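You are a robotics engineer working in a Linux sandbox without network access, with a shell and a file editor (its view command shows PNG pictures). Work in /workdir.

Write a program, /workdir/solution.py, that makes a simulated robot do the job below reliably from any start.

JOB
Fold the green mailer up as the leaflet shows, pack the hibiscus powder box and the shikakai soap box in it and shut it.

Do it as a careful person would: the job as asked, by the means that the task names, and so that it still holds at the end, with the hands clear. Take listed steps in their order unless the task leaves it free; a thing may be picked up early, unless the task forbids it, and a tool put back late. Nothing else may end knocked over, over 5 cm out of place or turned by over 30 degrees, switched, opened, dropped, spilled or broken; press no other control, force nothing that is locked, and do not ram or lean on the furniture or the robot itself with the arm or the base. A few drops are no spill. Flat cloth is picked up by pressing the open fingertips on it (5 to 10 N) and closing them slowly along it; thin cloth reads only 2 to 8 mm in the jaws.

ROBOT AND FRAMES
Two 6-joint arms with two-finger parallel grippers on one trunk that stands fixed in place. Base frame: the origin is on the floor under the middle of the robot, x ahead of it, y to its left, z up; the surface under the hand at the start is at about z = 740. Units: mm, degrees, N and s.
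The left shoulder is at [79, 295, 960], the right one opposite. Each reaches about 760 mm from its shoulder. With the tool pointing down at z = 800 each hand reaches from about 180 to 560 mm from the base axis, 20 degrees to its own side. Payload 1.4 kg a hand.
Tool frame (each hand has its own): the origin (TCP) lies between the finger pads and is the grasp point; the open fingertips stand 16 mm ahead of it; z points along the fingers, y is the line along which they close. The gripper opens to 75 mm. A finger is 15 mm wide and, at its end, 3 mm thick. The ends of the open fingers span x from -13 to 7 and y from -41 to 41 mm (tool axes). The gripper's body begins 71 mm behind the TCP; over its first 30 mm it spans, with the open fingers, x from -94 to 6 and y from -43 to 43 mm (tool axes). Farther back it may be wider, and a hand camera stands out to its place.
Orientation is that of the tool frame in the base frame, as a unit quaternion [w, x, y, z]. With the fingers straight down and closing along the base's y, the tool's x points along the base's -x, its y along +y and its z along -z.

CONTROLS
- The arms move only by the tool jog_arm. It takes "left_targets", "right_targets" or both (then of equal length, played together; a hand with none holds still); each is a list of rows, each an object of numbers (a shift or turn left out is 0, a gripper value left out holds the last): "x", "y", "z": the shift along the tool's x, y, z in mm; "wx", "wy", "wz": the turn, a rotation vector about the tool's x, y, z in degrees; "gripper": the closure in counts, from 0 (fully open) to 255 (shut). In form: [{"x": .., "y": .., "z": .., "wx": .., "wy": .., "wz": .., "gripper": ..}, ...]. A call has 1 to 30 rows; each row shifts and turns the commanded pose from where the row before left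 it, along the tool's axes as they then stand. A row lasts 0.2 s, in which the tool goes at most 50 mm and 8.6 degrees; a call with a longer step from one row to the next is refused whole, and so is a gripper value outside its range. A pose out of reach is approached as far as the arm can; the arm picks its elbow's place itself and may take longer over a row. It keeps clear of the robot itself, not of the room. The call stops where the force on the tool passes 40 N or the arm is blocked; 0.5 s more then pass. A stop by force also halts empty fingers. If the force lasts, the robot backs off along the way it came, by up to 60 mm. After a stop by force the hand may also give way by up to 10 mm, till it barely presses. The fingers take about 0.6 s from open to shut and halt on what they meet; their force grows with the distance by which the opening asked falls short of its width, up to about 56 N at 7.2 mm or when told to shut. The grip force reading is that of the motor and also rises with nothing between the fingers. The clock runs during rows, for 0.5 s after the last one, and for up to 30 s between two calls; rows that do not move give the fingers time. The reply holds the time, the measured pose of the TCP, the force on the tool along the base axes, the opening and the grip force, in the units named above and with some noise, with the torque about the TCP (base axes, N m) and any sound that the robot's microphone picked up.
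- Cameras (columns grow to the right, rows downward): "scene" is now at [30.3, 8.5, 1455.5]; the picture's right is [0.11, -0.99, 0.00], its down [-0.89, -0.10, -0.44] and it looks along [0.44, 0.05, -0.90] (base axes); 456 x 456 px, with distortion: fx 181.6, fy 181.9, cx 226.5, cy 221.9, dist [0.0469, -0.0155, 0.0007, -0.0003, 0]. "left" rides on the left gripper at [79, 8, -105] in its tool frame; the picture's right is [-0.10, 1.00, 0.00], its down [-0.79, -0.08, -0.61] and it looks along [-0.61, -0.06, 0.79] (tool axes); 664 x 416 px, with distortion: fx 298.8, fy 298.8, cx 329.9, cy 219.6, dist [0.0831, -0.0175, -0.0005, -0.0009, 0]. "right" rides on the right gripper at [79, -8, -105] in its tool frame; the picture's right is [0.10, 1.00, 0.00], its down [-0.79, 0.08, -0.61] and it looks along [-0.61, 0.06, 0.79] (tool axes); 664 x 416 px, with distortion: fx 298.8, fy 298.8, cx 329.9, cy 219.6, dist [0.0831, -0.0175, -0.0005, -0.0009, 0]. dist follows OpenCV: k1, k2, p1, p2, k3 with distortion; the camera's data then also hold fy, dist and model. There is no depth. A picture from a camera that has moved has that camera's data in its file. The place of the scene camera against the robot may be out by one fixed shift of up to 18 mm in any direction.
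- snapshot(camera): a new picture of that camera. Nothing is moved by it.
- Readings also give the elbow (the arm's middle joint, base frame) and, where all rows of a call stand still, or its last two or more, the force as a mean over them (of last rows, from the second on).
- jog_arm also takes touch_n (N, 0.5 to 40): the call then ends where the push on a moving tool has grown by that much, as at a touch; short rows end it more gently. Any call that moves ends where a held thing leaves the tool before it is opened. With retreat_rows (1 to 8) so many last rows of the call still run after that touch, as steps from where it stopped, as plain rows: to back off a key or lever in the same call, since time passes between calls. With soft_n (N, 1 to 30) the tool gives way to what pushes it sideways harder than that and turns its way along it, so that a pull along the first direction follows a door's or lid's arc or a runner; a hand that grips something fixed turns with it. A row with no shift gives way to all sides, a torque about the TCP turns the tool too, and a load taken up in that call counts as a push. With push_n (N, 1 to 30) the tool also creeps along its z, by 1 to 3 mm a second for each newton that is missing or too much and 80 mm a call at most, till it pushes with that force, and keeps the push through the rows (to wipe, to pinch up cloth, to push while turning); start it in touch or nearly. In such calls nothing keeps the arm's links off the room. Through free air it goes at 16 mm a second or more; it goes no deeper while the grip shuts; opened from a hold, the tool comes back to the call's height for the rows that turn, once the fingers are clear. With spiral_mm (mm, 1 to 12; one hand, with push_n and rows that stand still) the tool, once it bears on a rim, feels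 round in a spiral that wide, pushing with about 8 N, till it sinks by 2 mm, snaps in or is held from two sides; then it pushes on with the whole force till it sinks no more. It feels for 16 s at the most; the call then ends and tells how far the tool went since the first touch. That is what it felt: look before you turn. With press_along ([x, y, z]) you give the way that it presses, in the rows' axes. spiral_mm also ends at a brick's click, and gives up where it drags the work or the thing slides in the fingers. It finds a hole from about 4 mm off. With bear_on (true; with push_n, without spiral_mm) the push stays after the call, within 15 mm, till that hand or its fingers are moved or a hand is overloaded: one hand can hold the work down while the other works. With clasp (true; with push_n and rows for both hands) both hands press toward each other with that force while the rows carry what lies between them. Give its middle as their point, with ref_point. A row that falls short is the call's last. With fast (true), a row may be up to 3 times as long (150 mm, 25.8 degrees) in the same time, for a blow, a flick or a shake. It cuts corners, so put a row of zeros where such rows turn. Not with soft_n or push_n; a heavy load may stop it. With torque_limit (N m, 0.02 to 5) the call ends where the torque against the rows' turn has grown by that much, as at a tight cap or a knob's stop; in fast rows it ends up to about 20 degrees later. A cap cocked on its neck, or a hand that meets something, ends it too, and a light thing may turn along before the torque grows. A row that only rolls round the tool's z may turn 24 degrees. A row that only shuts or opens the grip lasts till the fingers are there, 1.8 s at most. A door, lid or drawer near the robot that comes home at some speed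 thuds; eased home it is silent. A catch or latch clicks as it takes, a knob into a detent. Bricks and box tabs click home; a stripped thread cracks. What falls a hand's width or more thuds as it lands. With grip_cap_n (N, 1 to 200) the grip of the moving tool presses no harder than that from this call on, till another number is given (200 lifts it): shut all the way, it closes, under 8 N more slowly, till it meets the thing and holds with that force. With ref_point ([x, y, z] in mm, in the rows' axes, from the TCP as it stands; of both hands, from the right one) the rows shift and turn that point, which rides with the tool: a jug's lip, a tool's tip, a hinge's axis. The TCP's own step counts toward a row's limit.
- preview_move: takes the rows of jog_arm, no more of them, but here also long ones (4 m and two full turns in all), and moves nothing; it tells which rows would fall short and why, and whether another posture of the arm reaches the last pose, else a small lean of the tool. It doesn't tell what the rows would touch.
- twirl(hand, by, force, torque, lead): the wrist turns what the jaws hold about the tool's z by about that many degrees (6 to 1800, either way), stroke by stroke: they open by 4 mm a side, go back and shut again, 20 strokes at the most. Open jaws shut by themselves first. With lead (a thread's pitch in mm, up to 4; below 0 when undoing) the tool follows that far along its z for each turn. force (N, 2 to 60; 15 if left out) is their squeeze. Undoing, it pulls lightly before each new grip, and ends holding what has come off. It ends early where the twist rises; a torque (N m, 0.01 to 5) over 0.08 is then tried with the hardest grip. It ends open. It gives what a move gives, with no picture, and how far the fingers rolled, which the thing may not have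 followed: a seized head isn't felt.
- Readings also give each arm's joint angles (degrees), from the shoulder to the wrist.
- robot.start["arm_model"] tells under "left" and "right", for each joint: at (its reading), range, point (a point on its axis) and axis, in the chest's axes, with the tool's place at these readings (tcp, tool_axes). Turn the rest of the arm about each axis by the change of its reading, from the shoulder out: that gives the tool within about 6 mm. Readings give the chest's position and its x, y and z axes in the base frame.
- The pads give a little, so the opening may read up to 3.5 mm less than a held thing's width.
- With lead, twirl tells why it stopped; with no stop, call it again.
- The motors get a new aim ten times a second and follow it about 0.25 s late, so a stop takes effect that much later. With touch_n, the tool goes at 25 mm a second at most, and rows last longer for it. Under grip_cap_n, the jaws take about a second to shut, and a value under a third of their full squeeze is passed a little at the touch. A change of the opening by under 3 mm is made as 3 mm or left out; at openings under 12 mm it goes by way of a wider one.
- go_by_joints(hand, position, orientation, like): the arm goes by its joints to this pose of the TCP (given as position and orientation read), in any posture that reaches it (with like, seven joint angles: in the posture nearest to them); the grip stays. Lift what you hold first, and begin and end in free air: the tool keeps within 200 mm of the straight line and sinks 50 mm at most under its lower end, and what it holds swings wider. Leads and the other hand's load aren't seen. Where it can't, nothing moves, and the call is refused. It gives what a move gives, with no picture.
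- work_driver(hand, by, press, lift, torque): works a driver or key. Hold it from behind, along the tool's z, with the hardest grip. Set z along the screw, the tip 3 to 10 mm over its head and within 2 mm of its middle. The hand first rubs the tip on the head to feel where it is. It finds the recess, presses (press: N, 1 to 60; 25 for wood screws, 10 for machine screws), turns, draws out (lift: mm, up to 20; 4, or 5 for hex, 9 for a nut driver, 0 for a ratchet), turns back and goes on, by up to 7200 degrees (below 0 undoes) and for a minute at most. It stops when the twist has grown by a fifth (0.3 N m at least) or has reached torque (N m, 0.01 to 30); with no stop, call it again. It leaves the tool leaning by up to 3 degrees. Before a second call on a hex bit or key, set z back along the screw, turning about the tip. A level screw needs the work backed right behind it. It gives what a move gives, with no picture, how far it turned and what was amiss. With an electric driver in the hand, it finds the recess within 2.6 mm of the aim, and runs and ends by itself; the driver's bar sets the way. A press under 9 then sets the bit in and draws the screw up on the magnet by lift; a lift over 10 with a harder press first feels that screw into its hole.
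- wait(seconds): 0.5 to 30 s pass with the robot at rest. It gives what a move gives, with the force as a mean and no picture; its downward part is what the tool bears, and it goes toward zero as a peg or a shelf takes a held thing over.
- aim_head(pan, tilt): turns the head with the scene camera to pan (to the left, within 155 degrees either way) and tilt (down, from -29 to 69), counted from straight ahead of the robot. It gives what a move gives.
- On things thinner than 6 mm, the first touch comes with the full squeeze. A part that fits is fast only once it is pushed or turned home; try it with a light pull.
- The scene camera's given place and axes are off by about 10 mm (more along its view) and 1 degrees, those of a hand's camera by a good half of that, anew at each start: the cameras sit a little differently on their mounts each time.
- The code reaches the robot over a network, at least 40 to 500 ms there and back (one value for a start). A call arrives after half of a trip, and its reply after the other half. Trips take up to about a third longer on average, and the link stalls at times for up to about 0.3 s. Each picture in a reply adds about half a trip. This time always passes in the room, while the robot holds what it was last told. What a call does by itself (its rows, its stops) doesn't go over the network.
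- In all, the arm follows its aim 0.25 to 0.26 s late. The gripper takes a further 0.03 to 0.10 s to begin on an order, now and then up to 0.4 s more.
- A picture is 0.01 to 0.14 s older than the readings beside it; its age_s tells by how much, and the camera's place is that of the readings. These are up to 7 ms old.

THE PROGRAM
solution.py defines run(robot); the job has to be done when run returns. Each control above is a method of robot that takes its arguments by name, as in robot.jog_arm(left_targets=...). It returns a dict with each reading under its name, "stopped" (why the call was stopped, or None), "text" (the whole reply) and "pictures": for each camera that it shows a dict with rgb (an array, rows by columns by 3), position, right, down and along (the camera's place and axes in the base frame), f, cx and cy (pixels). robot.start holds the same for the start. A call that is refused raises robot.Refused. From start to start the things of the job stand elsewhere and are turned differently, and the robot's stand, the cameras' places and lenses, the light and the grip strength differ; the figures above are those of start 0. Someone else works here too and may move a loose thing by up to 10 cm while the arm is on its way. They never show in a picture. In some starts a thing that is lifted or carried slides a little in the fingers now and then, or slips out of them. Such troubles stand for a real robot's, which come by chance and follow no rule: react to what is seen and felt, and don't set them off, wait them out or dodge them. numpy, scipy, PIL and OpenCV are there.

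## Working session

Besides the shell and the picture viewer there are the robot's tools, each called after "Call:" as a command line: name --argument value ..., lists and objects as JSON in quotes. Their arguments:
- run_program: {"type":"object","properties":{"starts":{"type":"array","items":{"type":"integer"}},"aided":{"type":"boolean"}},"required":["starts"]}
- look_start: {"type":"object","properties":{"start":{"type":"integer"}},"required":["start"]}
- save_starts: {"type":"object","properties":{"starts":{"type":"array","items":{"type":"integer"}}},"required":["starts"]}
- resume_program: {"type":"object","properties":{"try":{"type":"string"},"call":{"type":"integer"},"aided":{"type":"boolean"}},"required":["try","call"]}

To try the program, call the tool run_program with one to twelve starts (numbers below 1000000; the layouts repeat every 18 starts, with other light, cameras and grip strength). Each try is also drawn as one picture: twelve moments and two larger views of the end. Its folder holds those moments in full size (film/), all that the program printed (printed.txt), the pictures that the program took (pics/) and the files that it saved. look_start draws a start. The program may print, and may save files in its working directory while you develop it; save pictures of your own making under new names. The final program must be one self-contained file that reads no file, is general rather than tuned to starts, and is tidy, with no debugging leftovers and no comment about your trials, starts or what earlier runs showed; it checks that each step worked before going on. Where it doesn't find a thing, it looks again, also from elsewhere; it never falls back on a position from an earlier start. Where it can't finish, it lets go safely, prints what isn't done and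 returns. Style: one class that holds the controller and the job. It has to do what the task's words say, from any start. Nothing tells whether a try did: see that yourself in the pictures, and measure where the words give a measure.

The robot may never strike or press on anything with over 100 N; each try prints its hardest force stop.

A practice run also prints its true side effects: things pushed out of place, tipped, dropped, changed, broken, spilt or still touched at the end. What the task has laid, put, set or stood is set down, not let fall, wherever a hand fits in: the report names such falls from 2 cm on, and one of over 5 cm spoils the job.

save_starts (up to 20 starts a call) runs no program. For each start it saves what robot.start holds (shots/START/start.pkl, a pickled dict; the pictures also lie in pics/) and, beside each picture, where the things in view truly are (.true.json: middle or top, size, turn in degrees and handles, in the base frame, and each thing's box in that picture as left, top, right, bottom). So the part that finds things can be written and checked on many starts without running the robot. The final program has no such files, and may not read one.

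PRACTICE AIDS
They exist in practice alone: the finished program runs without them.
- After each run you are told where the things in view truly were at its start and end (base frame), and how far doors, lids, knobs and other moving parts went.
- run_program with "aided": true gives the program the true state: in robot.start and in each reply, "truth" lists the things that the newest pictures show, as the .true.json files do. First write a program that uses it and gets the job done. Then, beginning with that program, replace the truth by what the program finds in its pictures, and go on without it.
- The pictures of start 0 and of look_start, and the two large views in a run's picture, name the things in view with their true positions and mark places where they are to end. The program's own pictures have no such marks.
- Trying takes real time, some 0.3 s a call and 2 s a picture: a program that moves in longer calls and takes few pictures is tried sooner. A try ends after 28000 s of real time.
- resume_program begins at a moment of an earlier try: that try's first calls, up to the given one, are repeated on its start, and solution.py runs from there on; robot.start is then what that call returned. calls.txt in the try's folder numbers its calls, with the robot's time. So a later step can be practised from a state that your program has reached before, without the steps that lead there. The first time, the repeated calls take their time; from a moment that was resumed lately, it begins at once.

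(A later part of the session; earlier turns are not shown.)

Call:
run_program --starts '[54,75,64,56,113,115,98,101,30,33,34,35]' --aided true

```text
start 54: the program ran to its end; ended at 1854 s after 814 calls; force stops 0; side effects: none; picture: runs/096_start54/film.png
truly, at the start (base frame, mm): green mailer middle [368.0, -146.0, 741.0], turned -59.0 degrees; hibiscus powder box middle [463.0, 191.0, 749.0], turned -136.0 degrees; green mailer inside top [371.0, -144.0, 743.0], turned -59.0 degrees; shikakai soap box middle [361.0, 300.0, 749.0], turned -36.0 degrees; green mailer front wall middle [292.0, -190.0, 741.0], turned to 0.0 degrees (shut 90.0, open 0.0); green mailer left front ear middle [235.0, -91.0, 741.0], turned to -0.0 degrees (shut 90.0, open 0.0); green mailer left outer wall middle [304.0, -38.0, 741.0], turned to -0.0 degrees (shut 90.0, open 0.0); green mailer left wall top middle [286.0, -8.0, 741.0], turned to 0.0 degrees (shut 90.0, open 0.0); green mailer back wall middle [444.0, -101.0, 741.0], turned to -0.0 degrees (shut 90.0, open 0.0); green mailer left inner wall middle [269.0, 22.0, 741.0], turned to 0.0 degrees (shut 90.0, open 0.0); green mailer right front ear middle [352.0, -289.0, 741.0], turned to -0.0 degrees (shut 90.0, open 0.0); green mailer left back ear middle [384.0, -3.0, 741.0], turned to 0.0 degrees (shut 90.0, open 0.0); green mailer right outer wall middle [431.0, -253.0, 741.0], turned to -0.0 degrees (shut 90.0, open 0.0); green mailer right wall top middle [449.0, -283.0, 741.0], turned to 0.0 degrees (shut 90.0, open 0.0); green mailer right back ear middle [501.0, -201.0, 741.0], turned to 0.0 degrees (shut 90.0, open 0.0); green mailer left lid wing middle [465.0, 34.0, 741.0],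 turned to 0.0 degrees (shut 90.0, open 0.0)
truly, at the end (base frame, mm): green mailer left wall top middle [414.0, 67.0, 805.0], turned to 80.3 degrees (shut 90.0, open 0.0); green mailer right wall top middle [473.0, -104.0, 805.0], turned to 78.1 degrees (shut 90.0, open 0.0); green mailer left outer wall middle [413.0, 70.0, 773.0], turned to 89.6 degrees (shut 90.0, open 0.0); green mailer left inner wall middle [415.0, 63.0, 775.0], turned to 99.0 degrees (shut 90.0, open 0.0); green mailer left lid wing middle [418.0, 58.0, 779.0], turned to 94.3 degrees (shut 90.0, open 0.0); green mailer front wall middle [389.0, -37.0, 773.0], turned to 89.2 degrees (shut 90.0, open 0.0); green mailer tuck flap middle [392.0, -36.0, 772.0], turned to 88.4 degrees (shut 90.0, open 0.0); green mailer right lid wing middle [471.0, -95.0, 779.0], turned to 92.8 degrees (shut 90.0, open 0.0); green mailer right outer wall middle [474.0, -107.0, 773.0], turned to 89.7 degrees (shut 90.0, open 0.0); green mailer right inner wall middle [472.0, -100.0, 775.0], turned to 101.1 degrees (shut 90.0, open 0.0); green mailer lid middle [444.0, -18.0, 802.0], turned to 91.2 degrees (shut 90.0, open 0.0); folded uniform shorts middle [328.0, -617.0, 763.0], turned -90.0 degrees; folded uniform shorts middle [316.0, -627.0, 747.0], turned -91.0 degrees
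truly, parts that move: green mailer front wall turns from 90 (shut) to 0 (open) degrees: 0 at the start, 0 to 146.5 on the way, 89.2 at the end; green mailer left front ear turns from 90 (shut) to 0 (open) degrees: -0 at the start, -23.6 to 159.4 on the way, 89.5 at the end; green mailer left outer wall turns from 90 (shut) to 0 (open) degrees: -0 at the start, -0.4 to 90.4 on the way, 89.6 at the end; green mailer left wall top turns from 90 (shut) to 0 (open) degrees: 0 at the start, -2.8 to 99.3 on the way, 80.3 at the end; green mailer back wall turns from 90 (shut) to 0 (open) degrees: -0 at the start, -0.1 to 91.6 on the way, 91.2 at the end; green mailer left inner wall turns from 90 (shut) to 0 (open) degrees: 0 at the start, 0 to 110.8 on the way, 99 at the end; green mailer right front ear turns from 90 (shut) to 0 (open) degrees: -0 at the start, -23.6 to 155.3 on the way, 89.5 at the end; green mailer left back ear turns from 90 (shut) to 0 (open) degrees: 0 at the start, -18.3 to 145.2 on the way, 89.5 at the end

start 75: the program ran to its end; ended at 2067 s after 911 calls; force stops 0; side effects: none; picture: runs/096_start75/film.png
truly, at the start (base frame, mm): green mailer middle [320.0, -160.0, 741.0], turned -121.0 degrees; hibiscus powder box middle [612.0, -16.0, 749.0], turned -25.0 degrees; green mailer inside top [324.0, -162.0, 743.0], turned -121.0 degrees; shikakai soap box middle [559.0, 166.0, 749.0], turned 109.0 degrees; green mailer back wall middle [396.0, -205.0, 741.0], turned to -0.0 degrees (shut 90.0, open 0.0); green mailer right back ear middle [336.0, -303.0, 741.0], turned to 0.0 degrees (shut 90.0, open 0.0); green mailer right outer wall middle [256.0, -268.0, 741.0], turned to -0.0 degrees (shut 90.0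, open 0.0); green mailer front wall middle [245.0, -115.0, 741.0], turned to 0.0 degrees (shut 90.0, open 0.0); green mailer lid middle [470.0, -250.0, 741.0], turned to -0.0 degrees (shut 90.0, open 0.0); green mailer left back ear middle [453.0, -106.0, 741.0], turned to 0.0 degrees (shut 90.0, open 0.0); green mailer right wall top middle [238.0, -298.0, 741.0], turned to 0.0 degrees (shut 90.0, open 0.0); green mailer left outer wall middle [384.0, -53.0, 741.0], turned to -0.0 degrees (shut 90.0, open 0.0); green mailer right lid wing middle [416.0, -340.0, 741.0], turned to 0.0 degrees (shut 90.0, open 0.0); green mailer right front ear middle [187.0, -215.0, 741.0], turned to -0.0 degrees (shut 90.0, open 0.0); green mailer right inner wall middle [221.0, -327.0, 741.0], turned to 0.0 degrees (shut 90.0, open 0.0); green mailer left lid wing middle [524.0, -159.0, 741.0], turned to 0.0 degrees (shut 90.0, open 0.0)
truly, at the end (base frame, mm): green mailer right front ear middle [440.0, -139.0, 772.0], turned to 89.5 degrees (shut 90.0, open 0.0); green mailer right wall top middle [470.0, -128.0, 805.0], turned to 80.6 degrees (shut 90.0, open 0.0); green mailer left wall top middle [408.0, 41.0, 805.0], turned to 81.3 degrees (shut 90.0, open 0.0); green mailer front wall middle [385.0, -63.0, 773.0], turned to 89.2 degrees (shut 90.0, open 0.0); green mailer tuck flap middle [388.0, -62.0, 772.0], turned to 88.4 degrees (shut 90.0, open 0.0); green mailer right lid wing middle [468.0, -119.0, 779.0], turned to 92.1 degrees (shut 90.0, open 0.0); green mailer right outer wall middle [471.0, -131.0, 773.0], turned to 89.6 degrees (shut 90.0, open 0.0); green mailer right inner wall middle [469.0, -124.0, 775.0], turned to 98.6 degrees (shut 90.0, open 0.0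); green mailer left outer wall middle [407.0, 44.0, 773.0], turned to 89.6 degrees (shut 90.0, open 0.0); green mailer lid middle [439.0, -43.0, 802.0], turned to 91.2 degrees (shut 90.0, open 0.0); green mailer left inner wall middle [409.0, 38.0, 775.0], turned to 98.0 degrees (shut 90.0, open 0.0); green mailer left lid wing middle [412.0, 33.0, 779.0], turned to 92.7 degrees (shut 90.0, open 0.0); folded uniform shorts middle [-28.0, -492.0, 763.0], turned -135.0 degrees; uniform shorts middle [193.0, -619.0, 767.0], its own corners (two of the hem, then the upper outer ends) [[220.0, -641.0, 746.0], [230.0, -648.0, 753.0], [161.0, -671.0, 745.0], [114.0, -564.0, 747.0]], the middle of its top edge [79.0, -647.0, 749.0], 34% lying open; folded uniform shorts middle [-43.0, -489.0, 747.0], turned -136.0 degrees; washing tray middle [182.0, -628.0, 762.0], turned -135.0 degrees
truly, parts that move: green mailer back wall turns from 90 (shut) to 0 (open) degrees: -0 at the start, -0.1 to 91.7 on the way, 91.2 at the end; green mailer right back ear turns from 90 (shut) to 0 (open) degrees: 0 at the start, -22.6 to 143.3 on the way, 89.5 at the end; green mailer right outer wall turns from 90 (shut) to 0 (open) degrees: -0 at the start, -0.2 to 90.4 on the way, 89.6 at the end; green mailer front wall turns from 90 (shut) to 0 (open) degrees: 0 at the start, 0 to 145.2 on the way, 89.2 at the end; green mailer lid turns from 90 (shut) to 0 (open) degrees: -0 at the start, -2.4 to 91.2 on the way, 91.2 at the end; green mailer left back ear turns from 90 (shut) to 0 (open) degrees: 0 at the start, -22.6 to 146.9 on the way, 89.5 at the end; green mailer right wall top turns from 90 (shut) to 0 (open) degrees: 0 at the start, -2.5 to 97.7 on the way, 80.6 at the end; green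 mailer left outer wall turns from 90 (shut) to 0 (open) degrees: -0 at the start, -0.1 to 90.3 on the way, 89.6 at the end

start 64: the program ran to its end; ended at 2046 s after 856 calls; force stops 0; side effects: none; picture: runs/096_start64/film.png
truly, at the start (base frame, mm): green mailer middle [458.0, -79.0, 741.0], turned -144.0 degrees; hibiscus powder box middle [381.0, 92.0, 749.0], turned 30.0 degrees; green mailer inside top [460.0, -82.0, 743.0], turned -144.0 degrees; shikakai soap box middle [479.0, 154.0, 749.0], turned 81.0 degrees; green mailer right front ear middle [314.0, -77.0, 741.0], turned to -0.0 degrees (shut 90.0, open 0.0); green mailer right outer wall middle [357.0, -153.0, 741.0], turned to -0.0 degrees (shut 90.0, open 0.0); green mailer right wall top middle [329.0, -173.0, 741.0], turned to 0.0 degrees (shut 90.0, open 0.0); green mailer right inner wall middle [301.0, -193.0, 741.0], turned to 0.0 degrees (shut 90.0, open 0.0); green mailer front wall middle [406.0, -8.0, 741.0], turned to 0.0 degrees (shut 90.0, open 0.0); green mailer right back ear middle [416.0, -217.0, 741.0], turned to 0.0 degrees (shut 90.0, open 0.0); green mailer back wall middle [510.0, -150.0, 741.0], turned to -0.0 degrees (shut 90.0, open 0.0); green mailer right lid wing middle [476.0, -282.0, 741.0], turned to 0.0 degrees (shut 90.0, open 0.0); green mailer left front ear middle [500.0, 59.0, 741.0], turned to -0.0 degrees (shut 90.0, open 0.0); green mailer left outer wall middle [559.0, -5.0, 741.0], turned to -0.0 degrees (shut 90.0, open 0.0); green mailer lid middle [561.0, -220.0, 741.0], turned to -0.0 degrees (shut 90.0, open 0.0); green mailer left back ear middle [602.0, -81.0, 741.0], turned to 0.0 degrees (shut 90.0, open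 0.0)
truly, at the end (base frame, mm): green mailer right wall top middle [417.0, -87.0, 805.0], turned to 79.9 degrees (shut 90.0, open 0.0); green mailer right outer wall middle [416.0, -90.0, 773.0], turned to 89.6 degrees (shut 90.0, open 0.0); green mailer right inner wall middle [418.0, -83.0, 775.0], turned to 99.3 degrees (shut 90.0, open 0.0); green mailer right lid wing middle [421.0, -78.0, 779.0], turned to 93.2 degrees (shut 90.0, open 0.0); green mailer left wall top middle [477.0, 84.0, 805.0], turned to 80.6 degrees (shut 90.0, open 0.0); green mailer front wall middle [393.0, 17.0, 773.0], turned to 89.3 degrees (shut 90.0, open 0.0); green mailer left outer wall middle [478.0, 87.0, 773.0], turned to 89.6 degrees (shut 90.0, open 0.0); green mailer left lid wing middle [474.0, 75.0, 779.0], turned to 92.6 degrees (shut 90.0, open 0.0); green mailer tuck flap middle [396.0, 16.0, 772.0], turned to 88.3 degrees (shut 90.0, open 0.0); green mailer left inner wall middle [475.0, 80.0, 775.0], turned to 98.6 degrees (shut 90.0, open 0.0); green mailer lid middle [447.0, -2.0, 802.0], turned to 91.3 degrees (shut 90.0, open 0.0); folded uniform shorts middle [378.0, -617.0, 763.0], turned -90.0 degrees
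truly, parts that move: green mailer right front ear turns from 90 (shut) to 0 (open) degrees: -0 at the start, -21.1 to 163.3 on the way, 89.5 at the end; green mailer right outer wall turns from 90 (shut) to 0 (open) degrees: -0 at the start, -0.4 to 90.6 on the way, 89.6 at the end; green mailer right wall top turns from 90 (shut) to 0 (open) degrees: 0 at the start, -1.9 to 94 on the way, 79.9 at the end; green mailer right inner wall turns from 90 (shut) to 0 (open) degrees: 0 at the start, -0.1 to 109.1 on the way, 99.3 at the end; green mailer front wall turns from 90 (shut) to 0 (open) degrees: 0 at the start, 0 to 145.6 on the way, 89.3 at the end; green mailer right back ear turns from 90 (shut) to 0 (open) degrees: 0 at the start, -15 to 143.9 on the way, 89.5 at the end; green mailer back wall turns from 90 (shut) to 0 (open) degrees: -0 at the start, -0.1 to 91.7 on the way, 91.1 at the end; green mailer right lid wing turns from 90 (shut) to 0 (open) degrees: 0 at the start, 0 to 156 on the way, 93.2 at the end

start 56: the program ran to its end; ended at 1877 s after 846 calls; force stops 1, the hardest at 40 N; side effects: none; picture: runs/096_start56/film.png
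truly, at the start (base frame, mm): green mailer middle [307.0, -14.0, 741.0], turned -108.0 degrees; hibiscus powder box middle [332.0, 311.0, 749.0], turned -19.0 degrees; green mailer inside top [311.0, -16.0, 743.0], turned -108.0 degrees; shikakai soap box middle [278.0, 212.0, 749.0], turned -140.0 degrees; green mailer front wall middle [224.0, 12.0, 741.0], turned to 0.0 degrees (shut 90.0, open 0.0); green mailer right outer wall middle [269.0, -133.0, 741.0], turned to -0.0 degrees (shut 90.0, open 0.0); green mailer right front ear middle [190.0, -97.0, 741.0], turned to -0.0 degrees (shut 90.0, open 0.0); green mailer right wall top middle [258.0, -167.0, 741.0], turned to 0.0 degrees (shut 90.0, open 0.0); green mailer back wall middle [391.0, -41.0, 741.0], turned to -0.0 degrees (shut 90.0, open 0.0); green mailer right back ear middle [355.0, -150.0, 741.0], turned to 0.0 degrees (shut 90.0, open 0.0); green mailer right inner wall middle [248.0, -199.0, 741.0], turned to 0.0 degrees (shut 90.0, open 0.0); green mailer left front ear middle [260.0, 122.0, 741.0], turned to -0.0 degrees (shut 90.0, open 0.0); green mailer left outer wall middle [345.0, 105.0, 741.0], turned to -0.0 degrees (shut 90.0, open 0.0); green mailer left back ear middle [425.0, 69.0, 741.0], turned to 0.0 degrees (shut 90.0, open 0.0); green mailer left inner wall middle [367.0, 170.0, 741.0], turned to 0.0 degrees (shut 90.0, open 0.0); green mailer left wall top middle [356.0, 138.0, 741.0], turned to 0.0 degrees (shut 90.0, open 0.0)
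truly, at the end (base frame, mm): green mailer left wall top middle [418.0, 63.0, 805.0], turned to 81.1 degrees (shut 90.0, open 0.0); green mailer right front ear middle [450.0, -117.0, 772.0], turned to 89.5 degrees (shut 90.0, open 0.0); green mailer right wall top middle [480.0, -106.0, 805.0], turned to 80.8 degrees (shut 90.0, open 0.0); green mailer left outer wall middle [416.0, 67.0, 773.0], turned to 89.6 degrees (shut 90.0, open 0.0); green mailer left inner wall middle [419.0, 60.0, 775.0], turned to 98.2 degrees (shut 90.0, open 0.0); green mailer left lid wing middle [422.0, 55.0, 779.0], turned to 93.7 degrees (shut 90.0, open 0.0); green mailer front wall middle [395.0, -41.0, 773.0], turned to 89.2 degrees (shut 90.0, open 0.0); green mailer tuck flap middle [398.0, -40.0, 772.0], turned to 88.4 degrees (shut 90.0, open 0.0); green mailer right lid wing middle [477.0, -97.0, 779.0], turned to 93.0 degrees (shut 90.0, open 0.0); green mailer right outer wall middle [481.0, -109.0, 773.0], turned to 89.6 degrees (shut 90.0, open 0.0); green mailer right inner wall middle [478.0, -102.0, 775.0], turned to 98.5 degrees (shut 90.0, open 0.0); green mailer lid middle [449.0, -21.0, 802.0], turned to 91.2 degrees (shut 90.0, open 0.0); folded uniform shorts middle [328.0, -617.0, 763.0], turned -90.0 degrees; folded uniform shorts middle [316.0, -626.0, 747.0], turned -91.0 degrees
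truly, parts that move: green mailer front wall turns from 90 (shut) to 0 (open) degrees: 0 at the start, 0 to 145 on the way, 89.2 at the end; green mailer right outer wall turns from 90 (shut) to 0 (open) degrees: -0 at the start, -0.1 to 90.4 on the way, 89.6 at the end; green mailer right front ear turns from 90 (shut) to 0 (open) degrees: -0 at the start, -19.6 to 161.1 on the way, 89.5 at the end; green mailer right wall top turns from 90 (shut) to 0 (open) degrees: 0 at the start, -3 to 98 on the way, 80.8 at the end; green mailer back wall turns from 90 (shut) to 0 (open) degrees: -0 at the start, -0.1 to 91.4 on the way, 91.2 at the end; green mailer right back ear turns from 90 (shut) to 0 (open) degrees: 0 at the start, -19.7 to 142.7 on the way, 89.5 at the end; green mailer right inner wall turns from 90 (shut) to 0 (open) degrees: 0 at the start, 0 to 105.9 on the way, 98.5 at the end; green mailer left front ear turns from 90 (shut) to 0 (open) degrees: -0 at the start, -19.6 to 157.9 on the way, 89.5 at the end

start 113: the program ran to its end; ended at 2456 s after 1090 calls; force stops 0; side effects: none; picture: runs/096_start113/film.png
truly, at the start (base frame, mm): green mailer middle [382.0, -173.0, 741.0], turned 140.0 degrees; hibiscus powder box middle [564.0, 13.0, 749.0], turned 111.0 degrees; green mailer inside top [379.0, -177.0, 743.0], turned 140.0 degrees; shikakai soap box middle [405.0, 106.0, 749.0], turned -162.0 degrees; green mailer back wall middle [325.0, -241.0, 741.0], turned to -0.0 degrees (shut 90.0, open 0.0); green mailer lid middle [270.0, -307.0, 741.0], turned to -0.0 degrees (shut 90.0, open 0.0); green mailer right back ear middle [238.0, -166.0, 741.0], turned to 0.0 degrees (shut 90.0, open 0.0);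 green mailer left back ear middle [415.0, -314.0, 741.0], turned to 0.0 degrees (shut 90.0, open 0.0); green mailer right lid wing middle [189.0, -240.0, 741.0], turned to 0.0 degrees (shut 90.0, open 0.0); green mailer left lid wing middle [351.0, -375.0, 741.0], turned to 0.0 degrees (shut 90.0, open 0.0); green mailer right outer wall middle [286.0, -93.0, 741.0], turned to -0.0 degrees (shut 90.0, open 0.0); green mailer left outer wall middle [478.0, -254.0, 741.0], turned to -0.0 degrees (shut 90.0, open 0.0); green mailer tuck flap middle [217.0, -371.0, 741.0], turned to -0.0 degrees (shut 90.0, open 0.0); green mailer right wall top middle [259.0, -71.0, 741.0], turned to 0.0 degrees (shut 90.0, open 0.0); green mailer front wall middle [438.0, -106.0, 741.0], turned to 0.0 degrees (shut 90.0, open 0.0); green mailer right inner wall middle [233.0, -49.0, 741.0], turned to 0.0 degrees (shut 90.0, open 0.0)
truly, at the end (base frame, mm): green mailer middle [433.0, -63.0, 741.0], turned -68.0 degrees; green mailer right wall top middle [467.0, -147.0, 805.0], turned to 81.8 degrees (shut 90.0, open 0.0); green mailer right front ear middle [437.0, -159.0, 772.0], turned to 89.5 degrees (shut 90.0, open 0.0); green mailer front wall middle [381.0, -84.0, 773.0], turned to 89.2 degrees (shut 90.0, open 0.0); green mailer tuck flap middle [383.0, -83.0, 772.0], turned to 88.4 degrees (shut 90.0, open 0.0); green mailer right lid wing middle [464.0, -138.0, 779.0], turned to 92.7 degrees (shut 90.0, open 0.0); green mailer right inner wall middle [465.0, -144.0, 774.0], turned to 97.5 degrees (shut 90.0, open 0.0); green mailer right outer wall middle [468.0, -150.0, 773.0], turned to 89.6 degrees (shut 90.0, open 0.0); green mailer lid middle [434.0, -63.0, 802.0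], turned to 91.2 degrees (shut 90.0, open 0.0); green mailer left wall top middle [400.0, 20.0, 805.0], turned to 80.5 degrees (shut 90.0, open 0.0); green mailer left outer wall middle [399.0, 23.0, 773.0], turned to 89.6 degrees (shut 90.0, open 0.0); green mailer left inner wall middle [402.0, 17.0, 775.0], turned to 98.7 degrees (shut 90.0, open 0.0); green mailer left lid wing middle [405.0, 12.0, 779.0], turned to 93.0 degrees (shut 90.0, open 0.0); mailer leaflet middle [590.0, -424.0, 873.0], turned -135.0 degrees; green mailer back wall middle [485.0, -43.0, 773.0], turned to 91.2 degrees (shut 90.0, open 0.0)
truly, parts that move: green mailer back wall turns from 90 (shut) to 0 (open) degrees: -0 at the start, -0.1 to 91.7 on the way, 91.2 at the end; green mailer lid turns from 90 (shut) to 0 (open) degrees: -0 at the start, -1.7 to 91.2 on the way, 91.2 at the end; green mailer right back ear turns from 90 (shut) to 0 (open) degrees: 0 at the start, -13.3 to 145.8 on the way, 89.5 at the end; green mailer left back ear turns from 90 (shut) to 0 (open) degrees: 0 at the start, -13.3 to 139.8 on the way, 89.5 at the end; green mailer right lid wing turns from 90 (shut) to 0 (open) degrees: 0 at the start, -0.4 to 155.2 on the way, 92.7 at the end; green mailer left lid wing turns from 90 (shut) to 0 (open) degrees: 0 at the start, 0 to 155.6 on the way, 93 at the end; green mailer right outer wall turns from 90 (shut) to 0 (open) degrees: -0 at the start, -0.7 to 90.6 on the way, 89.6 at the end; green mailer left outer wall turns from 90 (shut) to 0 (open) degrees: -0 at the start, -0.1 to 90.4 on the way, 89.6 at the end

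start 115: the program ran to its end; ended at 2228 s after 910 calls; force stops 0; side effects: none; picture: runs/096_start115/film.png
truly, at the start (base frame, mm): green mailer middle [287.0, -96.0, 741.0], turned -145.0 degrees; hibiscus powder box middle [584.0, -135.0, 749.0], turned 93.0 degrees; green mailer inside top [289.0, -99.0, 743.0], turned -145.0 degrees; shikakai soap box middle [493.0, 98.0, 749.0], turned -2.0 degrees; green mailer back wall middle [337.0, -168.0, 741.0], turned to -0.0 degrees (shut 90.0, open 0.0); green mailer lid middle [387.0, -239.0, 741.0], turned to -0.0 degrees (shut 90.0, open 0.0); green mailer right lid wing middle [301.0, -299.0, 741.0], turned to 0.0 degrees (shut 90.0, open 0.0); green mailer right back ear middle [243.0, -233.0, 741.0], turned to 0.0 degrees (shut 90.0, open 0.0); green mailer tuck flap middle [435.0, -306.0, 741.0], turned to -0.0 degrees (shut 90.0, open 0.0); green mailer right outer wall middle [184.0, -168.0, 741.0], turned to -0.0 degrees (shut 90.0, open 0.0); green mailer left lid wing middle [473.0, -178.0, 741.0], turned to 0.0 degrees (shut 90.0, open 0.0); green mailer left back ear middle [431.0, -101.0, 741.0], turned to 0.0 degrees (shut 90.0, open 0.0); green mailer left outer wall middle [389.0, -24.0, 741.0], turned to -0.0 degrees (shut 90.0, open 0.0); green mailer front wall middle [236.0, -24.0, 741.0], turned to 0.0 degrees (shut 90.0, open 0.0); green mailer left wall top middle [417.0, -4.0, 741.0], turned to 0.0 degrees (shut 90.0, open 0.0); green mailer left front ear middle [331.0, 41.0, 741.0], turned to -0.0 degrees (shut 90.0, open 0.0)
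truly, at the end (base frame, mm): green mailer left wall top middle [461.0, 124.0, 805.0], turned to 81.2 degrees (shut 90.0, open 0.0); green mailer right wall top middle [400.0, -46.0, 805.0], turned to 79.0 degrees (shut 90.0, open 0.0); green mailer front wall middle [377.0, 58.0, 773.0], turned to 89.4 degrees (shut 90.0, open 0.0); green mailer tuck flap middle [380.0, 57.0, 774.0], turned to 89.5 degrees (shut 90.0, open 0.0); green mailer left lid wing middle [458.0, 115.0, 780.0], turned to 93.5 degrees (shut 90.0, open 0.0); green mailer left outer wall middle [462.0, 127.0, 773.0], turned to 89.6 degrees (shut 90.0, open 0.0); green mailer left inner wall middle [460.0, 121.0, 775.0], turned to 98.1 degrees (shut 90.0, open 0.0); green mailer right outer wall middle [399.0, -49.0, 773.0], turned to 89.7 degrees (shut 90.0, open 0.0); green mailer lid middle [431.0, 39.0, 804.0], turned to 90.1 degrees (shut 90.0, open 0.0); green mailer right inner wall middle [401.0, -42.0, 775.0], turned to 100.3 degrees (shut 90.0, open 0.0); green mailer right lid wing middle [404.0, -37.0, 780.0], turned to 93.0 degrees (shut 90.0, open 0.0); mailer leaflet middle [598.0, -427.0, 873.0], turned -134.0 degrees; green mailer back wall middle [483.0, 20.0, 773.0], turned to 90.9 degrees (shut 90.0, open 0.0)
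truly, parts that move: green mailer back wall turns from 90 (shut) to 0 (open) degrees: -0 at the start, -0.3 to 92.4 on the way, 90.9 at the end; green mailer lid turns from 90 (shut) to 0 (open) degrees: -0 at the start, -1.8 to 91.5 on the way, 90.1 at the end; green mailer right lid wing turns from 90 (shut) to 0 (open) degrees: 0 at the start, 0 to 155.7 on the way, 93 at the end; green mailer right back ear turns from 90 (shut) to 0 (open) degrees: 0 at the start, -19.3 to 143.7 on the way, 89.5 at the end; green mailer tuck flap turns from 90 (shut) to 0 (open) degrees: -0 at the start, -0 to 139.9 on the way, 89.5 at the end; green mailer right outer wall turns from 90 (shut) to 0 (open) degrees: -0 at the start, -0.8 to 90.5 on the way, 89.7 at the end; green mailer left lid wing turns from 90 (shut) to 0 (open) degrees: 0 at the start, -2.9 to 156.3 on the way, 93.5 at the end; green mailer left back ear turns from 90 (shut) to 0 (open) degrees: 0 at the start, -19.3 to 147.6 on the way, 89.5 at the end

start 98: the program ran to its end; ended at 2554 s after 1006 calls; force stops 0; side effects: none; picture: runs/096_start98/film.png
truly, at the start (base frame, mm): green mailer middle [321.0, -131.0, 741.0], turned -169.0 degrees; hibiscus powder box middle [611.0, 100.0, 749.0], turned -8.0 degrees; green mailer inside top [321.0, -135.0, 743.0], turned -169.0 degrees; shikakai soap box middle [449.0, 91.0, 749.0], turned -59.0 degrees; green mailer back wall middle [337.0, -218.0, 741.0], turned to -0.0 degrees (shut 90.0, open 0.0); green mailer front wall middle [304.0, -45.0, 741.0], turned to 0.0 degrees (shut 90.0, open 0.0); green mailer right outer wall middle [198.0, -155.0, 741.0], turned to -0.0 degrees (shut 90.0, open 0.0); green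 mailer right back ear middle [224.0, -238.0, 741.0], turned to 0.0 degrees (shut 90.0, open 0.0); green mailer right front ear middle [191.0, -68.0, 741.0], turned to -0.0 degrees (shut 90.0, open 0.0); green mailer left outer wall middle [443.0, -107.0, 741.0], turned to -0.0 degrees (shut 90.0, open 0.0); green mailer left back ear middle [450.0, -194.0, 741.0], turned to 0.0 degrees (shut 90.0, open 0.0); green mailer left front ear middle [417.0, -24.0, 741.0], turned to -0.0 degrees (shut 90.0, open 0.0); green mailer lid middle [354.0, -302.0, 741.0], turned to -0.0 degrees (shut 90.0, open 0.0); green mailer left wall top middle [477.0, -100.0, 741.0], turned to 0.0 degrees (shut 90.0, open 0.0); green mailer right lid wing middle [251.0, -323.0, 741.0], turned to 0.0 degrees (shut 90.0, open 0.0); green mailer left lid wing middle [457.0, -282.0, 741.0], turned to 0.0 degrees (shut 90.0, open 0.0)
truly, at the end (base frame, mm): green mailer middle [434.0, -18.0, 741.0], turned -71.0 degrees; green mailer left wall top middle [405.0, 67.0, 805.0], turned to 80.7 degrees (shut 90.0, open 0.0); green mailer right wall top middle [464.0, -103.0, 805.0], turned to 79.9 degrees (shut 90.0, open 0.0); green mailer left outer wall middle [404.0, 71.0, 773.0], turned to 89.6 degrees (shut 90.0, open 0.0); green mailer left inner wall middle [406.0, 64.0, 775.0], turned to 98.5 degrees (shut 90.0, open 0.0); green mailer left lid wing middle [408.0, 59.0, 780.0], turned to 92.9 degrees (shut 90.0, open 0.0); green mailer front wall middle [381.0, -36.0, 773.0], turned to 89.2 degrees (shut 90.0, open 0.0); green mailer right lid wing middle [461.0, -94.0, 780.0], turned to 92.6 degrees (shut 90.0, open 0.0); green mailer tuck flap middle [384.0, -35.0, 774.0], turned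 to 90.0 degrees (shut 90.0, open 0.0); green mailer right outer wall middle [465.0, -106.0, 773.0], turned to 89.6 degrees (shut 90.0, open 0.0); green mailer right inner wall middle [463.0, -99.0, 775.0], turned to 99.3 degrees (shut 90.0, open 0.0); green mailer lid middle [435.0, -18.0, 803.0], turned to 89.9 degrees (shut 90.0, open 0.0); mailer leaflet middle [540.0, -481.0, 873.0], turned -131.0 degrees; uniform shorts middle [122.0, -619.0, 767.0], its own corners (two of the hem, then the upper outer ends) [[149.0, -641.0, 746.0], [159.0, -648.0, 753.0], [91.0, -671.0, 745.0], [43.0, -564.0, 747.0]], the middle of its top edge [8.0, -647.0, 749.0], 34% lying open
truly, parts that move: green mailer back wall turns from 90 (shut) to 0 (open) degrees: -0 at the start, -0.1 to 92.3 on the way, 91.1 at the end; green mailer front wall turns from 90 (shut) to 0 (open) degrees: 0 at the start, 0 to 145.3 on the way, 89.2 at the end; green mailer right outer wall turns from 90 (shut) to 0 (open) degrees: -0 at the start, -0.1 to 90.5 on the way, 89.6 at the end; green mailer right back ear turns from 90 (shut) to 0 (open) degrees: 0 at the start, -18.8 to 145 on the way, 89.5 at the end; green mailer right front ear turns from 90 (shut) to 0 (open) degrees: -0 at the start, -20.4 to 160.2 on the way, 89.5 at the end; green mailer left outer wall turns from 90 (shut) to 0 (open) degrees: -0 at the start, -0.1 to 90.4 on the way, 89.6 at the end; green mailer left back ear turns from 90 (shut) to 0 (open) degrees: 0 at the start, -18.8 to 145.2 on the way, 89.5 at the end; green mailer left front ear turns from 90 (shut) to 0 (open) degrees: -0 at the start, -20.4 to 163.8 on the way, 89.5 at the end

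start 101: the program ran to its end; ended at 2076 s after 874 calls; force stops 0; side effects: none; picture: runs/096_start101/film.png
truly, at the start (base frame, mm): green mailer middle [461.0, -266.0, 741.0], turned 95.0 degrees; hibiscus powder box middle [598.0, 135.0, 749.0], turned -169.0 degrees; green mailer inside top [457.0, -267.0, 743.0], turned 95.0 degrees; shikakai soap box middle [588.0, -36.0, 749.0], turned -136.0 degrees; green mailer lid middle [287.0, -281.0, 741.0], turned to -0.0 degrees (shut 90.0, open 0.0); green mailer back wall middle [373.0, -274.0, 741.0], turned to -0.0 degrees (shut 90.0, open 0.0); green mailer tuck flap middle [204.0, -287.0, 741.0], turned to 0.0 degrees (shut 90.0, open 0.0); green mailer right lid wing middle [278.0, -176.0, 741.0], turned to 0.0 degrees (shut 90.0, open 0.0); green mailer left lid wing middle [295.0, -386.0, 741.0], turned to 0.0 degrees (shut 90.0, open 0.0); green mailer right back ear middle [365.0, -159.0, 741.0], turned to 0.0 degrees (shut 90.0, open 0.0); green mailer left back ear middle [384.0, -388.0, 741.0], turned to 0.0 degrees (shut 90.0, open 0.0); green mailer right outer wall middle [450.0, -142.0, 741.0], turned to -0.0 degrees (shut 90.0, open 0.0); green mailer left outer wall middle [471.0, -391.0, 741.0], turned to -0.0 degrees (shut 90.0, open 0.0); green mailer right wall top middle [448.0, -107.0, 741.0], turned to 0.0 degrees (shut 90.0, open 0.0); green mailer left wall top middle [474.0, -426.0, 741.0], turned to 0.0 degrees (shut 90.0, open 0.0); green mailer right inner wall middle [445.0, -73.0, 741.0], turned to 0.0 degrees (shut 90.0, open 0.0)
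truly, at the end (base frame, mm): green mailer right wall top middle [474.0, -128.0, 805.0], turned to 80.3 degrees (shut 90.0, open 0.0); green mailer front wall middle [389.0, -64.0, 773.0], turned to 89.2 degrees (shut 90.0, open 0.0); green mailer left wall top middle [411.0, 41.0, 805.0], turned to 79.7 degrees (shut 90.0, open 0.0); green mailer tuck flap middle [392.0, -62.0, 772.0], turned to 88.4 degrees (shut 90.0, open 0.0); green mailer right lid wing middle [472.0, -119.0, 779.0], turned to 92.7 degrees (shut 90.0, open 0.0); green mailer right outer wall middle [475.0, -131.0, 773.0], turned to 89.6 degrees (shut 90.0, open 0.0); green mailer right inner wall middle [473.0, -124.0, 775.0], turned to 98.9 degrees (shut 90.0, open 0.0); folded uniform shorts middle [43.0, -492.0, 763.0], turned -135.0 degrees; green mailer lid middle [443.0, -43.0, 802.0], turned to 91.2 degrees (shut 90.0, open 0.0); green mailer left outer wall middle [409.0, 44.0, 773.0], turned to 89.6 degrees (shut 90.0, open 0.0); green mailer left inner wall middle [412.0, 37.0, 775.0], turned to 99.5 degrees (shut 90.0, open 0.0); green mailer left lid wing middle [415.0, 33.0, 779.0], turned to 91.7 degrees (shut 90.0, open 0.0); folded uniform shorts middle [27.0, -489.0, 747.0], turned -136.0 degrees; uniform shorts middle [263.0, -619.0, 767.0], its own corners (two of the hem, then the upper outer ends) [[290.0, -641.0, 746.0], [301.0, -648.0, 753.0], [232.0, -671.0, 745.0], [184.0, -564.0, 747.0]], the middle of its top edge [150.0, -647.0, 749.0], 34% lying open; washing tray middle [253.0, -628.0, 762.0], turned -135.0 degrees
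truly, parts that move: green mailer lid turns from 90 (shut) to 0 (open) degrees: -0 at the start, -2.4 to 91.2 on the way, 91.2 at the end; green mailer back wall turns from 90 (shut) to 0 (open) degrees: -0 at the start, -0.1 to 91.5 on the way, 91.2 at the end; green mailer tuck flap turns from 90 (shut) to 0 (open) degrees: 0 at the start, -0.3 to 141.9 on the way, 88.4 at the end; green mailer right lid wing turns from 90 (shut) to 0 (open) degrees: 0 at the start, -0.3 to 155.2 on the way, 92.7 at the end; green mailer left lid wing turns from 90 (shut) to 0 (open) degrees: 0 at the start, 0 to 153.5 on the way, 91.7 at the end; green mailer right back ear turns from 90 (shut) to 0 (open) degrees: 0 at the start, -17.2 to 146.1 on the way, 89.5 at the end; green mailer left back ear turns from 90 (shut) to 0 (open) degrees: 0 at the start, -17.2 to 142.4 on the way, 89.5 at the end; green mailer right outer wall turns from 90 (shut) to 0 (open) degrees: -0 at the start, -1 to 90.5 on the way, 89.6 at the end

start 30: the program ran to its end; ended at 816 s after 406 calls; force stops 1, the hardest at 40 N; side effects: none; picture: runs/096_start30/film.png
truly, at the start (base frame, mm): green mailer middle [317.0, -98.0, 741.0], turned -108.0 degrees; hibiscus powder box middle [682.0, 15.0, 749.0], turned -136.0 degrees; green mailer inside top [321.0, -99.0, 743.0], turned -108.0 degrees; shikakai soap box middle [516.0, 36.0, 749.0], turned 60.0 degrees; green mailer right outer wall middle [279.0, -217.0, 741.0], turned to -0.0 degrees (shut 90.0, open 0.0); green mailer right wall top middle [268.0, -250.0, 741.0], turned to 0.0 degrees (shut 90.0, open 0.0); green mailer right front ear middle [199.0, -181.0, 741.0], turned to -0.0 degrees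 (shut 90.0, open 0.0); green mailer right back ear middle [364.0, -234.0, 741.0], turned to 0.0 degrees (shut 90.0, open 0.0); green mailer front wall middle [234.0, -71.0, 741.0], turned to 0.0 degrees (shut 90.0, open 0.0); green mailer back wall middle [401.0, -125.0, 741.0], turned to -0.0 degrees (shut 90.0, open 0.0); green mailer right inner wall middle [257.0, -283.0, 741.0], turned to 0.0 degrees (shut 90.0, open 0.0); green mailer right lid wing middle [451.0, -252.0, 741.0], turned to 0.0 degrees (shut 90.0, open 0.0); green mailer lid middle [483.0, -152.0, 741.0], turned to -0.0 degrees (shut 90.0, open 0.0); green mailer left outer wall middle [356.0, 21.0, 741.0], turned to -0.0 degrees (shut 90.0, open 0.0); green mailer left front ear middle [270.0, 38.0, 741.0], turned to -0.0 degrees (shut 90.0, open 0.0); green mailer left back ear middle [435.0, -16.0, 741.0], turned to 0.0 degrees (shut 90.0, open 0.0)
truly, at the end (base frame, mm): green mailer middle [345.0, -150.0, 742.0], turned -21.0 degrees; hibiscus powder box middle [682.0, 15.0, 749.0], turned -136.0 degrees; green mailer inside top [346.0, -146.0, 743.0], turned -21.0 degrees; shikakai soap box middle [566.0, 182.0, 749.0], turned 40.0 degrees; green mailer front wall middle [324.0, -204.0, 773.0], turned to 86.5 degrees (shut 90.0, open 0.0); green mailer left front ear middle [216.0, -167.0, 771.0], turned to -8.4 degrees (shut 90.0, open 0.0); green mailer right front ear middle [430.0, -249.0, 771.0], turned to -8.4 degrees (shut 90.0, open 0.0); green mailer left outer wall middle [228.0, -105.0, 742.0], turned to 0.1 degrees (shut 90.0, open 0.0); green mailer left wall top middle [196.0, -93.0, 742.0], turned to -0.1 degrees (shut 90.0, open 0.0); green mailer left inner wall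 middle [163.0, -81.0, 742.0], turned to 0.1 degrees (shut 90.0, open 0.0); green mailer left lid wing middle [309.0, 51.0, 747.0], turned to 14.0 degrees (shut 90.0, open 0.0); green mailer right outer wall middle [462.0, -194.0, 742.0], turned to -0.0 degrees (shut 90.0, open 0.0); green mailer left back ear middle [268.0, -28.0, 742.0], turned to 0.2 degrees (shut 90.0, open 0.0); green mailer back wall middle [376.0, -67.0, 742.0], turned to -0.0 degrees (shut 90.0, open 0.0); green mailer right wall top middle [494.0, -207.0, 742.0], turned to 0.1 degrees (shut 90.0, open 0.0); green mailer tuck flap middle [437.0, 91.0, 742.0], turned to 0.3 degrees (shut 90.0, open 0.0)
truly, parts that move: green mailer right outer wall turns from 90 (shut) to 0 (open) degrees: -0 at the start, -0 to 0.2 on the way, -0 at the end; green mailer right wall top turns from 90 (shut) to 0 (open) degrees: 0 at the start, -0.4 to 0.1 on the way, 0.1 at the end; green mailer right front ear turns from 90 (shut) to 0 (open) degrees: -0 at the start, -20.1 to 0.2 on the way, -8.4 at the end; green mailer right back ear turns from 90 (shut) to 0 (open) degrees: 0 at the start, -0.1 to 0.6 on the way, 0.6 at the end; green mailer front wall turns from 90 (shut) to 0 (open) degrees: 0 at the start, 0 to 145.2 on the way, 86.5 at the end; green mailer back wall turns from 90 (shut) to 0 (open) degrees: -0 at the start, -0.1 to 2.7 on the way, -0 at the end; green mailer right inner wall turns from 90 (shut) to 0 (open) degrees: 0 at the start, -0.1 to 0.4 on the way, -0.1 at the end; green mailer right lid wing turns from 90 (shut) to 0 (open) degrees: 0 at the start, 0 to 0.1 on the way, 0 at the end
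Not finished (a move fell short): the back wall is not up; the right ears are not in; the left ears are not in; the right side is not locked; the left side is not locked; the hibiscus powder box is not packed; the shikakai soap box is not packed; the right wing is not in; the left wing is not in; the lid is not shut

start 33: the program ran to its end; ended at 2094 s after 965 calls; force stops 0; side effects: none; picture: runs/096_start33/film.png
truly, at the start (base frame, mm): green mailer middle [303.0, -90.0, 741.0], turned -149.0 degrees; hibiscus powder box middle [582.0, 21.0, 749.0], turned 86.0 degrees; green mailer inside top [305.0, -93.0, 743.0], turned -149.0 degrees; shikakai soap box middle [508.0, 120.0, 749.0], turned 151.0 degrees; green mailer back wall middle [349.0, -165.0, 741.0], turned to -0.0 degrees (shut 90.0, open 0.0); green mailer right outer wall middle [197.0, -155.0, 741.0], turned to -0.0 degrees (shut 90.0, open 0.0); green mailer right back ear middle [250.0, -224.0, 741.0], turned to 0.0 degrees (shut 90.0, open 0.0); green mailer front wall middle [258.0, -15.0, 741.0], turned to 0.0 degrees (shut 90.0, open 0.0); green mailer left back ear middle [447.0, -104.0, 741.0], turned to 0.0 degrees (shut 90.0, open 0.0); green mailer left outer wall middle [410.0, -25.0, 741.0], turned to -0.0 degrees (shut 90.0, open 0.0); green mailer lid middle [394.0, -239.0, 741.0], turned to -0.0 degrees (shut 90.0, open 0.0); green mailer right lid wing middle [305.0, -294.0, 741.0], turned to 0.0 degrees (shut 90.0, open 0.0); green mailer left front ear middle [356.0, 44.0, 741.0], turned to -0.0 degrees (shut 90.0, open 0.0); green mailer left wall top middle [440.0, -6.0, 741.0], turned to 0.0 degrees (shut 90.0, open 0.0); green mailer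 left lid wing middle [484.0, -184.0, 741.0], turned to 0.0 degrees (shut 90.0, open 0.0); green mailer left inner wall middle [469.0, 11.0, 741.0], turned to 0.0 degrees (shut 90.0, open 0.0)
truly, at the end (base frame, mm): green mailer left wall top middle [397.0, 57.0, 805.0], turned to 80.3 degrees (shut 90.0, open 0.0); green mailer right wall top middle [458.0, -113.0, 805.0], turned to 80.4 degrees (shut 90.0, open 0.0); green mailer right front ear middle [428.0, -124.0, 772.0], turned to 89.5 degrees (shut 90.0, open 0.0); green mailer front wall middle [374.0, -48.0, 773.0], turned to 89.2 degrees (shut 90.0, open 0.0); green mailer left outer wall middle [396.0, 60.0, 773.0], turned to 89.6 degrees (shut 90.0, open 0.0); green mailer tuck flap middle [377.0, -47.0, 772.0], turned to 88.4 degrees (shut 90.0, open 0.0); green mailer right lid wing middle [455.0, -104.0, 779.0], turned to 93.1 degrees (shut 90.0, open 0.0); green mailer right outer wall middle [459.0, -116.0, 773.0], turned to 89.6 degrees (shut 90.0, open 0.0); green mailer right inner wall middle [456.0, -110.0, 775.0], turned to 98.8 degrees (shut 90.0, open 0.0); green mailer left inner wall middle [398.0, 53.0, 775.0], turned to 98.9 degrees (shut 90.0, open 0.0); green mailer left lid wing middle [401.0, 48.0, 779.0], turned to 92.9 degrees (shut 90.0, open 0.0); green mailer lid middle [428.0, -28.0, 802.0], turned to 91.2 degrees (shut 90.0, open 0.0); uniform shorts middle [122.0, -619.0, 767.0], its own corners (two of the hem, then the upper outer ends) [[149.0, -641.0, 746.0], [159.0, -648.0, 753.0], [91.0, -671.0, 745.0], [43.0, -564.0, 747.0]], the middle of its top edge [8.0, -647.0, 749.0], 34% lying open
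truly, parts that move: green mailer back wall turns from 90 (shut) to 0 (open) degrees: -0 at the start, -0.1 to 92.4 on the way, 91.2 at the end; green mailer right outer wall turns from 90 (shut) to 0 (open) degrees: -0 at the start, -0.5 to 90.4 on the way, 89.6 at the end; green mailer right back ear turns from 90 (shut) to 0 (open) degrees: 0 at the start, -22.5 to 145.7 on the way, 89.5 at the end; green mailer front wall turns from 90 (shut) to 0 (open) degrees: 0 at the start, 0 to 145.2 on the way, 89.2 at the end; green mailer left back ear turns from 90 (shut) to 0 (open) degrees: 0 at the start, -22.5 to 147.7 on the way, 89.5 at the end; green mailer left outer wall turns from 90 (shut) to 0 (open) degrees: -0 at the start, -0.1 to 90.4 on the way, 89.6 at the end; green mailer lid turns from 90 (shut) to 0 (open) degrees: -0 at the start, -1.7 to 91.2 on the way, 91.2 at the end; green mailer right lid wing turns from 90 (shut) to 0 (open) degrees: 0 at the start, -0.1 to 155.9 on the way, 93.1 at the end

start 34: the program ran to its end; ended at 2314 s after 961 calls; force stops 1, the hardest at 40 N; side effects: none; picture: runs/096_start34/film.png
truly, at the start (base frame, mm): green mailer middle [314.0, -149.0, 741.0], turned 156.0 degrees; hibiscus powder box middle [501.0, 6.0, 749.0], turned -79.0 degrees; green mailer inside top [313.0, -153.0, 743.0], turned 156.0 degrees; shikakai soap box middle [533.0, 198.0, 749.0], turned -52.0 degrees; green mailer right front ear middle [243.0, -24.0, 741.0], turned to -0.0 degrees (shut 90.0, open 0.0); green mailer front wall middle [349.0, -68.0, 741.0], turned to 0.0 degrees (shut 90.0, open 0.0); green mailer back wall middle [279.0, -230.0, 741.0], turned to -0.0 degrees (shut 90.0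, open 0.0); green mailer right outer wall middle [200.0, -99.0, 741.0], turned to -0.0 degrees (shut 90.0, open 0.0); green mailer right back ear middle [174.0, -182.0, 741.0], turned to 0.0 degrees (shut 90.0, open 0.0); green mailer left back ear middle [385.0, -274.0, 741.0], turned to 0.0 degrees (shut 90.0, open 0.0); green mailer left outer wall middle [429.0, -199.0, 741.0], turned to -0.0 degrees (shut 90.0, open 0.0); green mailer lid middle [245.0, -309.0, 741.0], turned to -0.0 degrees (shut 90.0, open 0.0); green mailer left front ear middle [454.0, -115.0, 741.0], turned to -0.0 degrees (shut 90.0, open 0.0); green mailer left wall top middle [461.0, -213.0, 741.0], turned to 0.0 degrees (shut 90.0, open 0.0); green mailer left lid wing middle [341.0, -351.0, 741.0], turned to 0.0 degrees (shut 90.0, open 0.0); green mailer left inner wall middle [492.0, -226.0, 741.0], turned to 0.0 degrees (shut 90.0, open 0.0)
truly, at the end (base frame, mm): green mailer middle [447.0, -19.0, 741.0], turned -70.0 degrees; green mailer left wall top middle [416.0, 66.0, 805.0], turned to 81.2 degrees (shut 90.0, open 0.0); green mailer right wall top middle [478.0, -104.0, 805.0], turned to 80.3 degrees (shut 90.0, open 0.0); green mailer left outer wall middle [415.0, 69.0, 773.0], turned to 89.6 degrees (shut 90.0, open 0.0); green mailer left inner wall middle [417.0, 62.0, 775.0], turned to 98.1 degrees (shut 90.0, open 0.0); green mailer left lid wing middle [420.0, 57.0, 779.0], turned to 93.0 degrees (shut 90.0, open 0.0); green mailer front wall middle [393.0, -39.0, 773.0], turned to 89.2 degrees (shut 90.0, open 0.0); green mailer tuck flap middle [396.0, -38.0, 772.0], turned to 88.4 degrees (shut 90.0, open 0.0); green mailer right lid wing middle [476.0,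 -95.0, 779.0], turned to 92.2 degrees (shut 90.0, open 0.0); green mailer right outer wall middle [479.0, -107.0, 773.0], turned to 89.6 degrees (shut 90.0, open 0.0); green mailer right inner wall middle [477.0, -100.0, 775.0], turned to 99.0 degrees (shut 90.0, open 0.0); green mailer lid middle [447.0, -19.0, 802.0], turned to 91.2 degrees (shut 90.0, open 0.0); mailer leaflet middle [608.0, -391.0, 873.0], turned -134.0 degrees; uniform shorts middle [122.0, -619.0, 767.0], its own corners (two of the hem, then the upper outer ends) [[149.0, -641.0, 746.0], [159.0, -648.0, 753.0], [91.0, -671.0, 745.0], [43.0, -564.0, 747.0]], the middle of its top edge [8.0, -647.0, 749.0], 34% lying open
truly, parts that move: green mailer right front ear turns from 90 (shut) to 0 (open) degrees: -0 at the start, -21.1 to 156.4 on the way, 89.5 at the end; green mailer front wall turns from 90 (shut) to 0 (open) degrees: 0 at the start, 0 to 145.6 on the way, 89.2 at the end; green mailer back wall turns from 90 (shut) to 0 (open) degrees: -0 at the start, -0.1 to 92.4 on the way, 91.2 at the end; green mailer right outer wall turns from 90 (shut) to 0 (open) degrees: -0 at the start, -0.2 to 90.4 on the way, 89.6 at the end; green mailer right back ear turns from 90 (shut) to 0 (open) degrees: 0 at the start, -19.4 to 144.5 on the way, 89.5 at the end; green mailer left back ear turns from 90 (shut) to 0 (open) degrees: 0 at the start, -19.4 to 145.3 on the way, 89.5 at the end; green mailer left outer wall turns from 90 (shut) to 0 (open) degrees: -0 at the start, -0.1 to 90.4 on the way, 89.6 at the end; green mailer lid turns from 90 (shut) to 0 (open) degrees: -0 at the start, -2.4 to 91.2 on the way, 91.2 at the end

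start 35: the program ran to its end; ended at 2506 s after 933 calls; force stops 0; side effects: none; picture: runs/096_start35/film.png
truly, at the start (base frame, mm): green mailer middle [475.0, -77.0, 741.0], turned 177.0 degrees; hibiscus powder box middle [591.0, 160.0, 749.0], turned 160.0 degrees; green mailer inside top [474.0, -81.0, 743.0], turned 177.0 degrees; shikakai soap box middle [363.0, 224.0, 749.0], turned 93.0 degrees; green mailer right wall top middle [315.0, -68.0, 741.0], turned to 0.0 degrees (shut 90.0, open 0.0); green mailer right outer wall middle [350.0, -70.0, 741.0], turned to -0.0 degrees (shut 90.0, open 0.0); green mailer right inner wall middle [281.0, -66.0, 741.0], turned to 0.0 degrees (shut 90.0, open 0.0); green mailer right back ear middle [355.0, -157.0, 741.0], turned to 0.0 degrees (shut 90.0, open 0.0); green mailer right front ear middle [365.0, 16.0, 741.0], turned to -0.0 degrees (shut 90.0, open 0.0); green mailer right lid wing middle [360.0, -246.0, 741.0], turned to 0.0 degrees (shut 90.0, open 0.0); green mailer back wall middle [470.0, -165.0, 741.0], turned to -0.0 degrees (shut 90.0, open 0.0); green mailer front wall middle [479.0, 11.0, 741.0], turned to 0.0 degrees (shut 90.0, open 0.0); green mailer lid middle [465.0, -251.0, 741.0], turned to -0.0 degrees (shut 90.0, open 0.0); green mailer tuck flap middle [460.0, -334.0, 741.0], turned to -0.0 degrees (shut 90.0, open 0.0); green mailer left back ear middle [585.0, -170.0, 741.0], turned to 0.0 degrees (shut 90.0, open 0.0); green mailer left outer wall middle [599.0, -84.0, 741.0], turned to -0.0 degrees (shut 90.0, open 0.0)
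truly, at the end (base frame, mm): hibiscus powder box middle [478.0, -78.0, 752.0], turned -163.0 degrees; green mailer right front ear middle [450.0, -125.0, 772.0], turned to 89.5 degrees (shut 90.0, open 0.0); green mailer right wall top middle [480.0, -116.0, 805.0], turned to 81.0 degrees (shut 90.0, open 0.0); green mailer left wall top middle [426.0, 57.0, 805.0], turned to 80.5 degrees (shut 90.0, open 0.0); green mailer front wall middle [399.0, -47.0, 773.0], turned to 89.2 degrees (shut 90.0, open 0.0); green mailer tuck flap middle [402.0, -46.0, 772.0], turned to 88.4 degrees (shut 90.0, open 0.0); green mailer left outer wall middle [425.0, 60.0, 773.0], turned to 89.6 degrees (shut 90.0, open 0.0); green mailer right lid wing middle [474.0, -92.0, 786.0], turned to 135.1 degrees (shut 90.0, open 0.0); green mailer right outer wall middle [481.0, -119.0, 773.0], turned to 89.6 degrees (shut 90.0, open 0.0); green mailer right inner wall middle [479.0, -112.0, 775.0], turned to 98.3 degrees (shut 90.0, open 0.0); green mailer left inner wall middle [428.0, 53.0, 775.0], turned to 98.7 degrees (shut 90.0, open 0.0); green mailer left lid wing middle [431.0, 44.0, 779.0], turned to 102.0 degrees (shut 90.0, open 0.0); green mailer lid middle [454.0, -29.0, 802.0], turned to 91.2 degrees (shut 90.0, open 0.0); folded uniform shorts middle [378.0, -617.0, 763.0], turned -90.0 degrees
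truly, parts that move: green mailer right wall top turns from 90 (shut) to 0 (open) degrees: 0 at the start, -2.3 to 92 on the way, 81 at the end; green mailer right outer wall turns from 90 (shut) to 0 (open) degrees: -0 at the start, -0.5 to 90.5 on the way, 89.6 at the end; green mailer right inner wall turns from 90 (shut) to 0 (open) degrees: 0 at the start, 0 to 104.8 on the way, 98.3 at the end; green mailer right back ear turns from 90 (shut) to 0 (open) degrees: 0 at the start, -18.1 to 137.7 on the way, 89.5 at the end; green mailer right front ear turns from 90 (shut) to 0 (open) degrees: -0 at the start, -20.5 to 160.3 on the way, 89.5 at the end; green mailer right lid wing turns from 90 (shut) to 0 (open) degrees: 0 at the start, 0 to 155.2 on the way, 135.1 at the end; green mailer back wall turns from 90 (shut) to 0 (open) degrees: -0 at the start, -0.1 to 91.9 on the way, 91.2 at the end; green mailer front wall turns from 90 (shut) to 0 (open) degrees: 0 at the start, 0 to 145.4 on the way, 89.2 at the end
```

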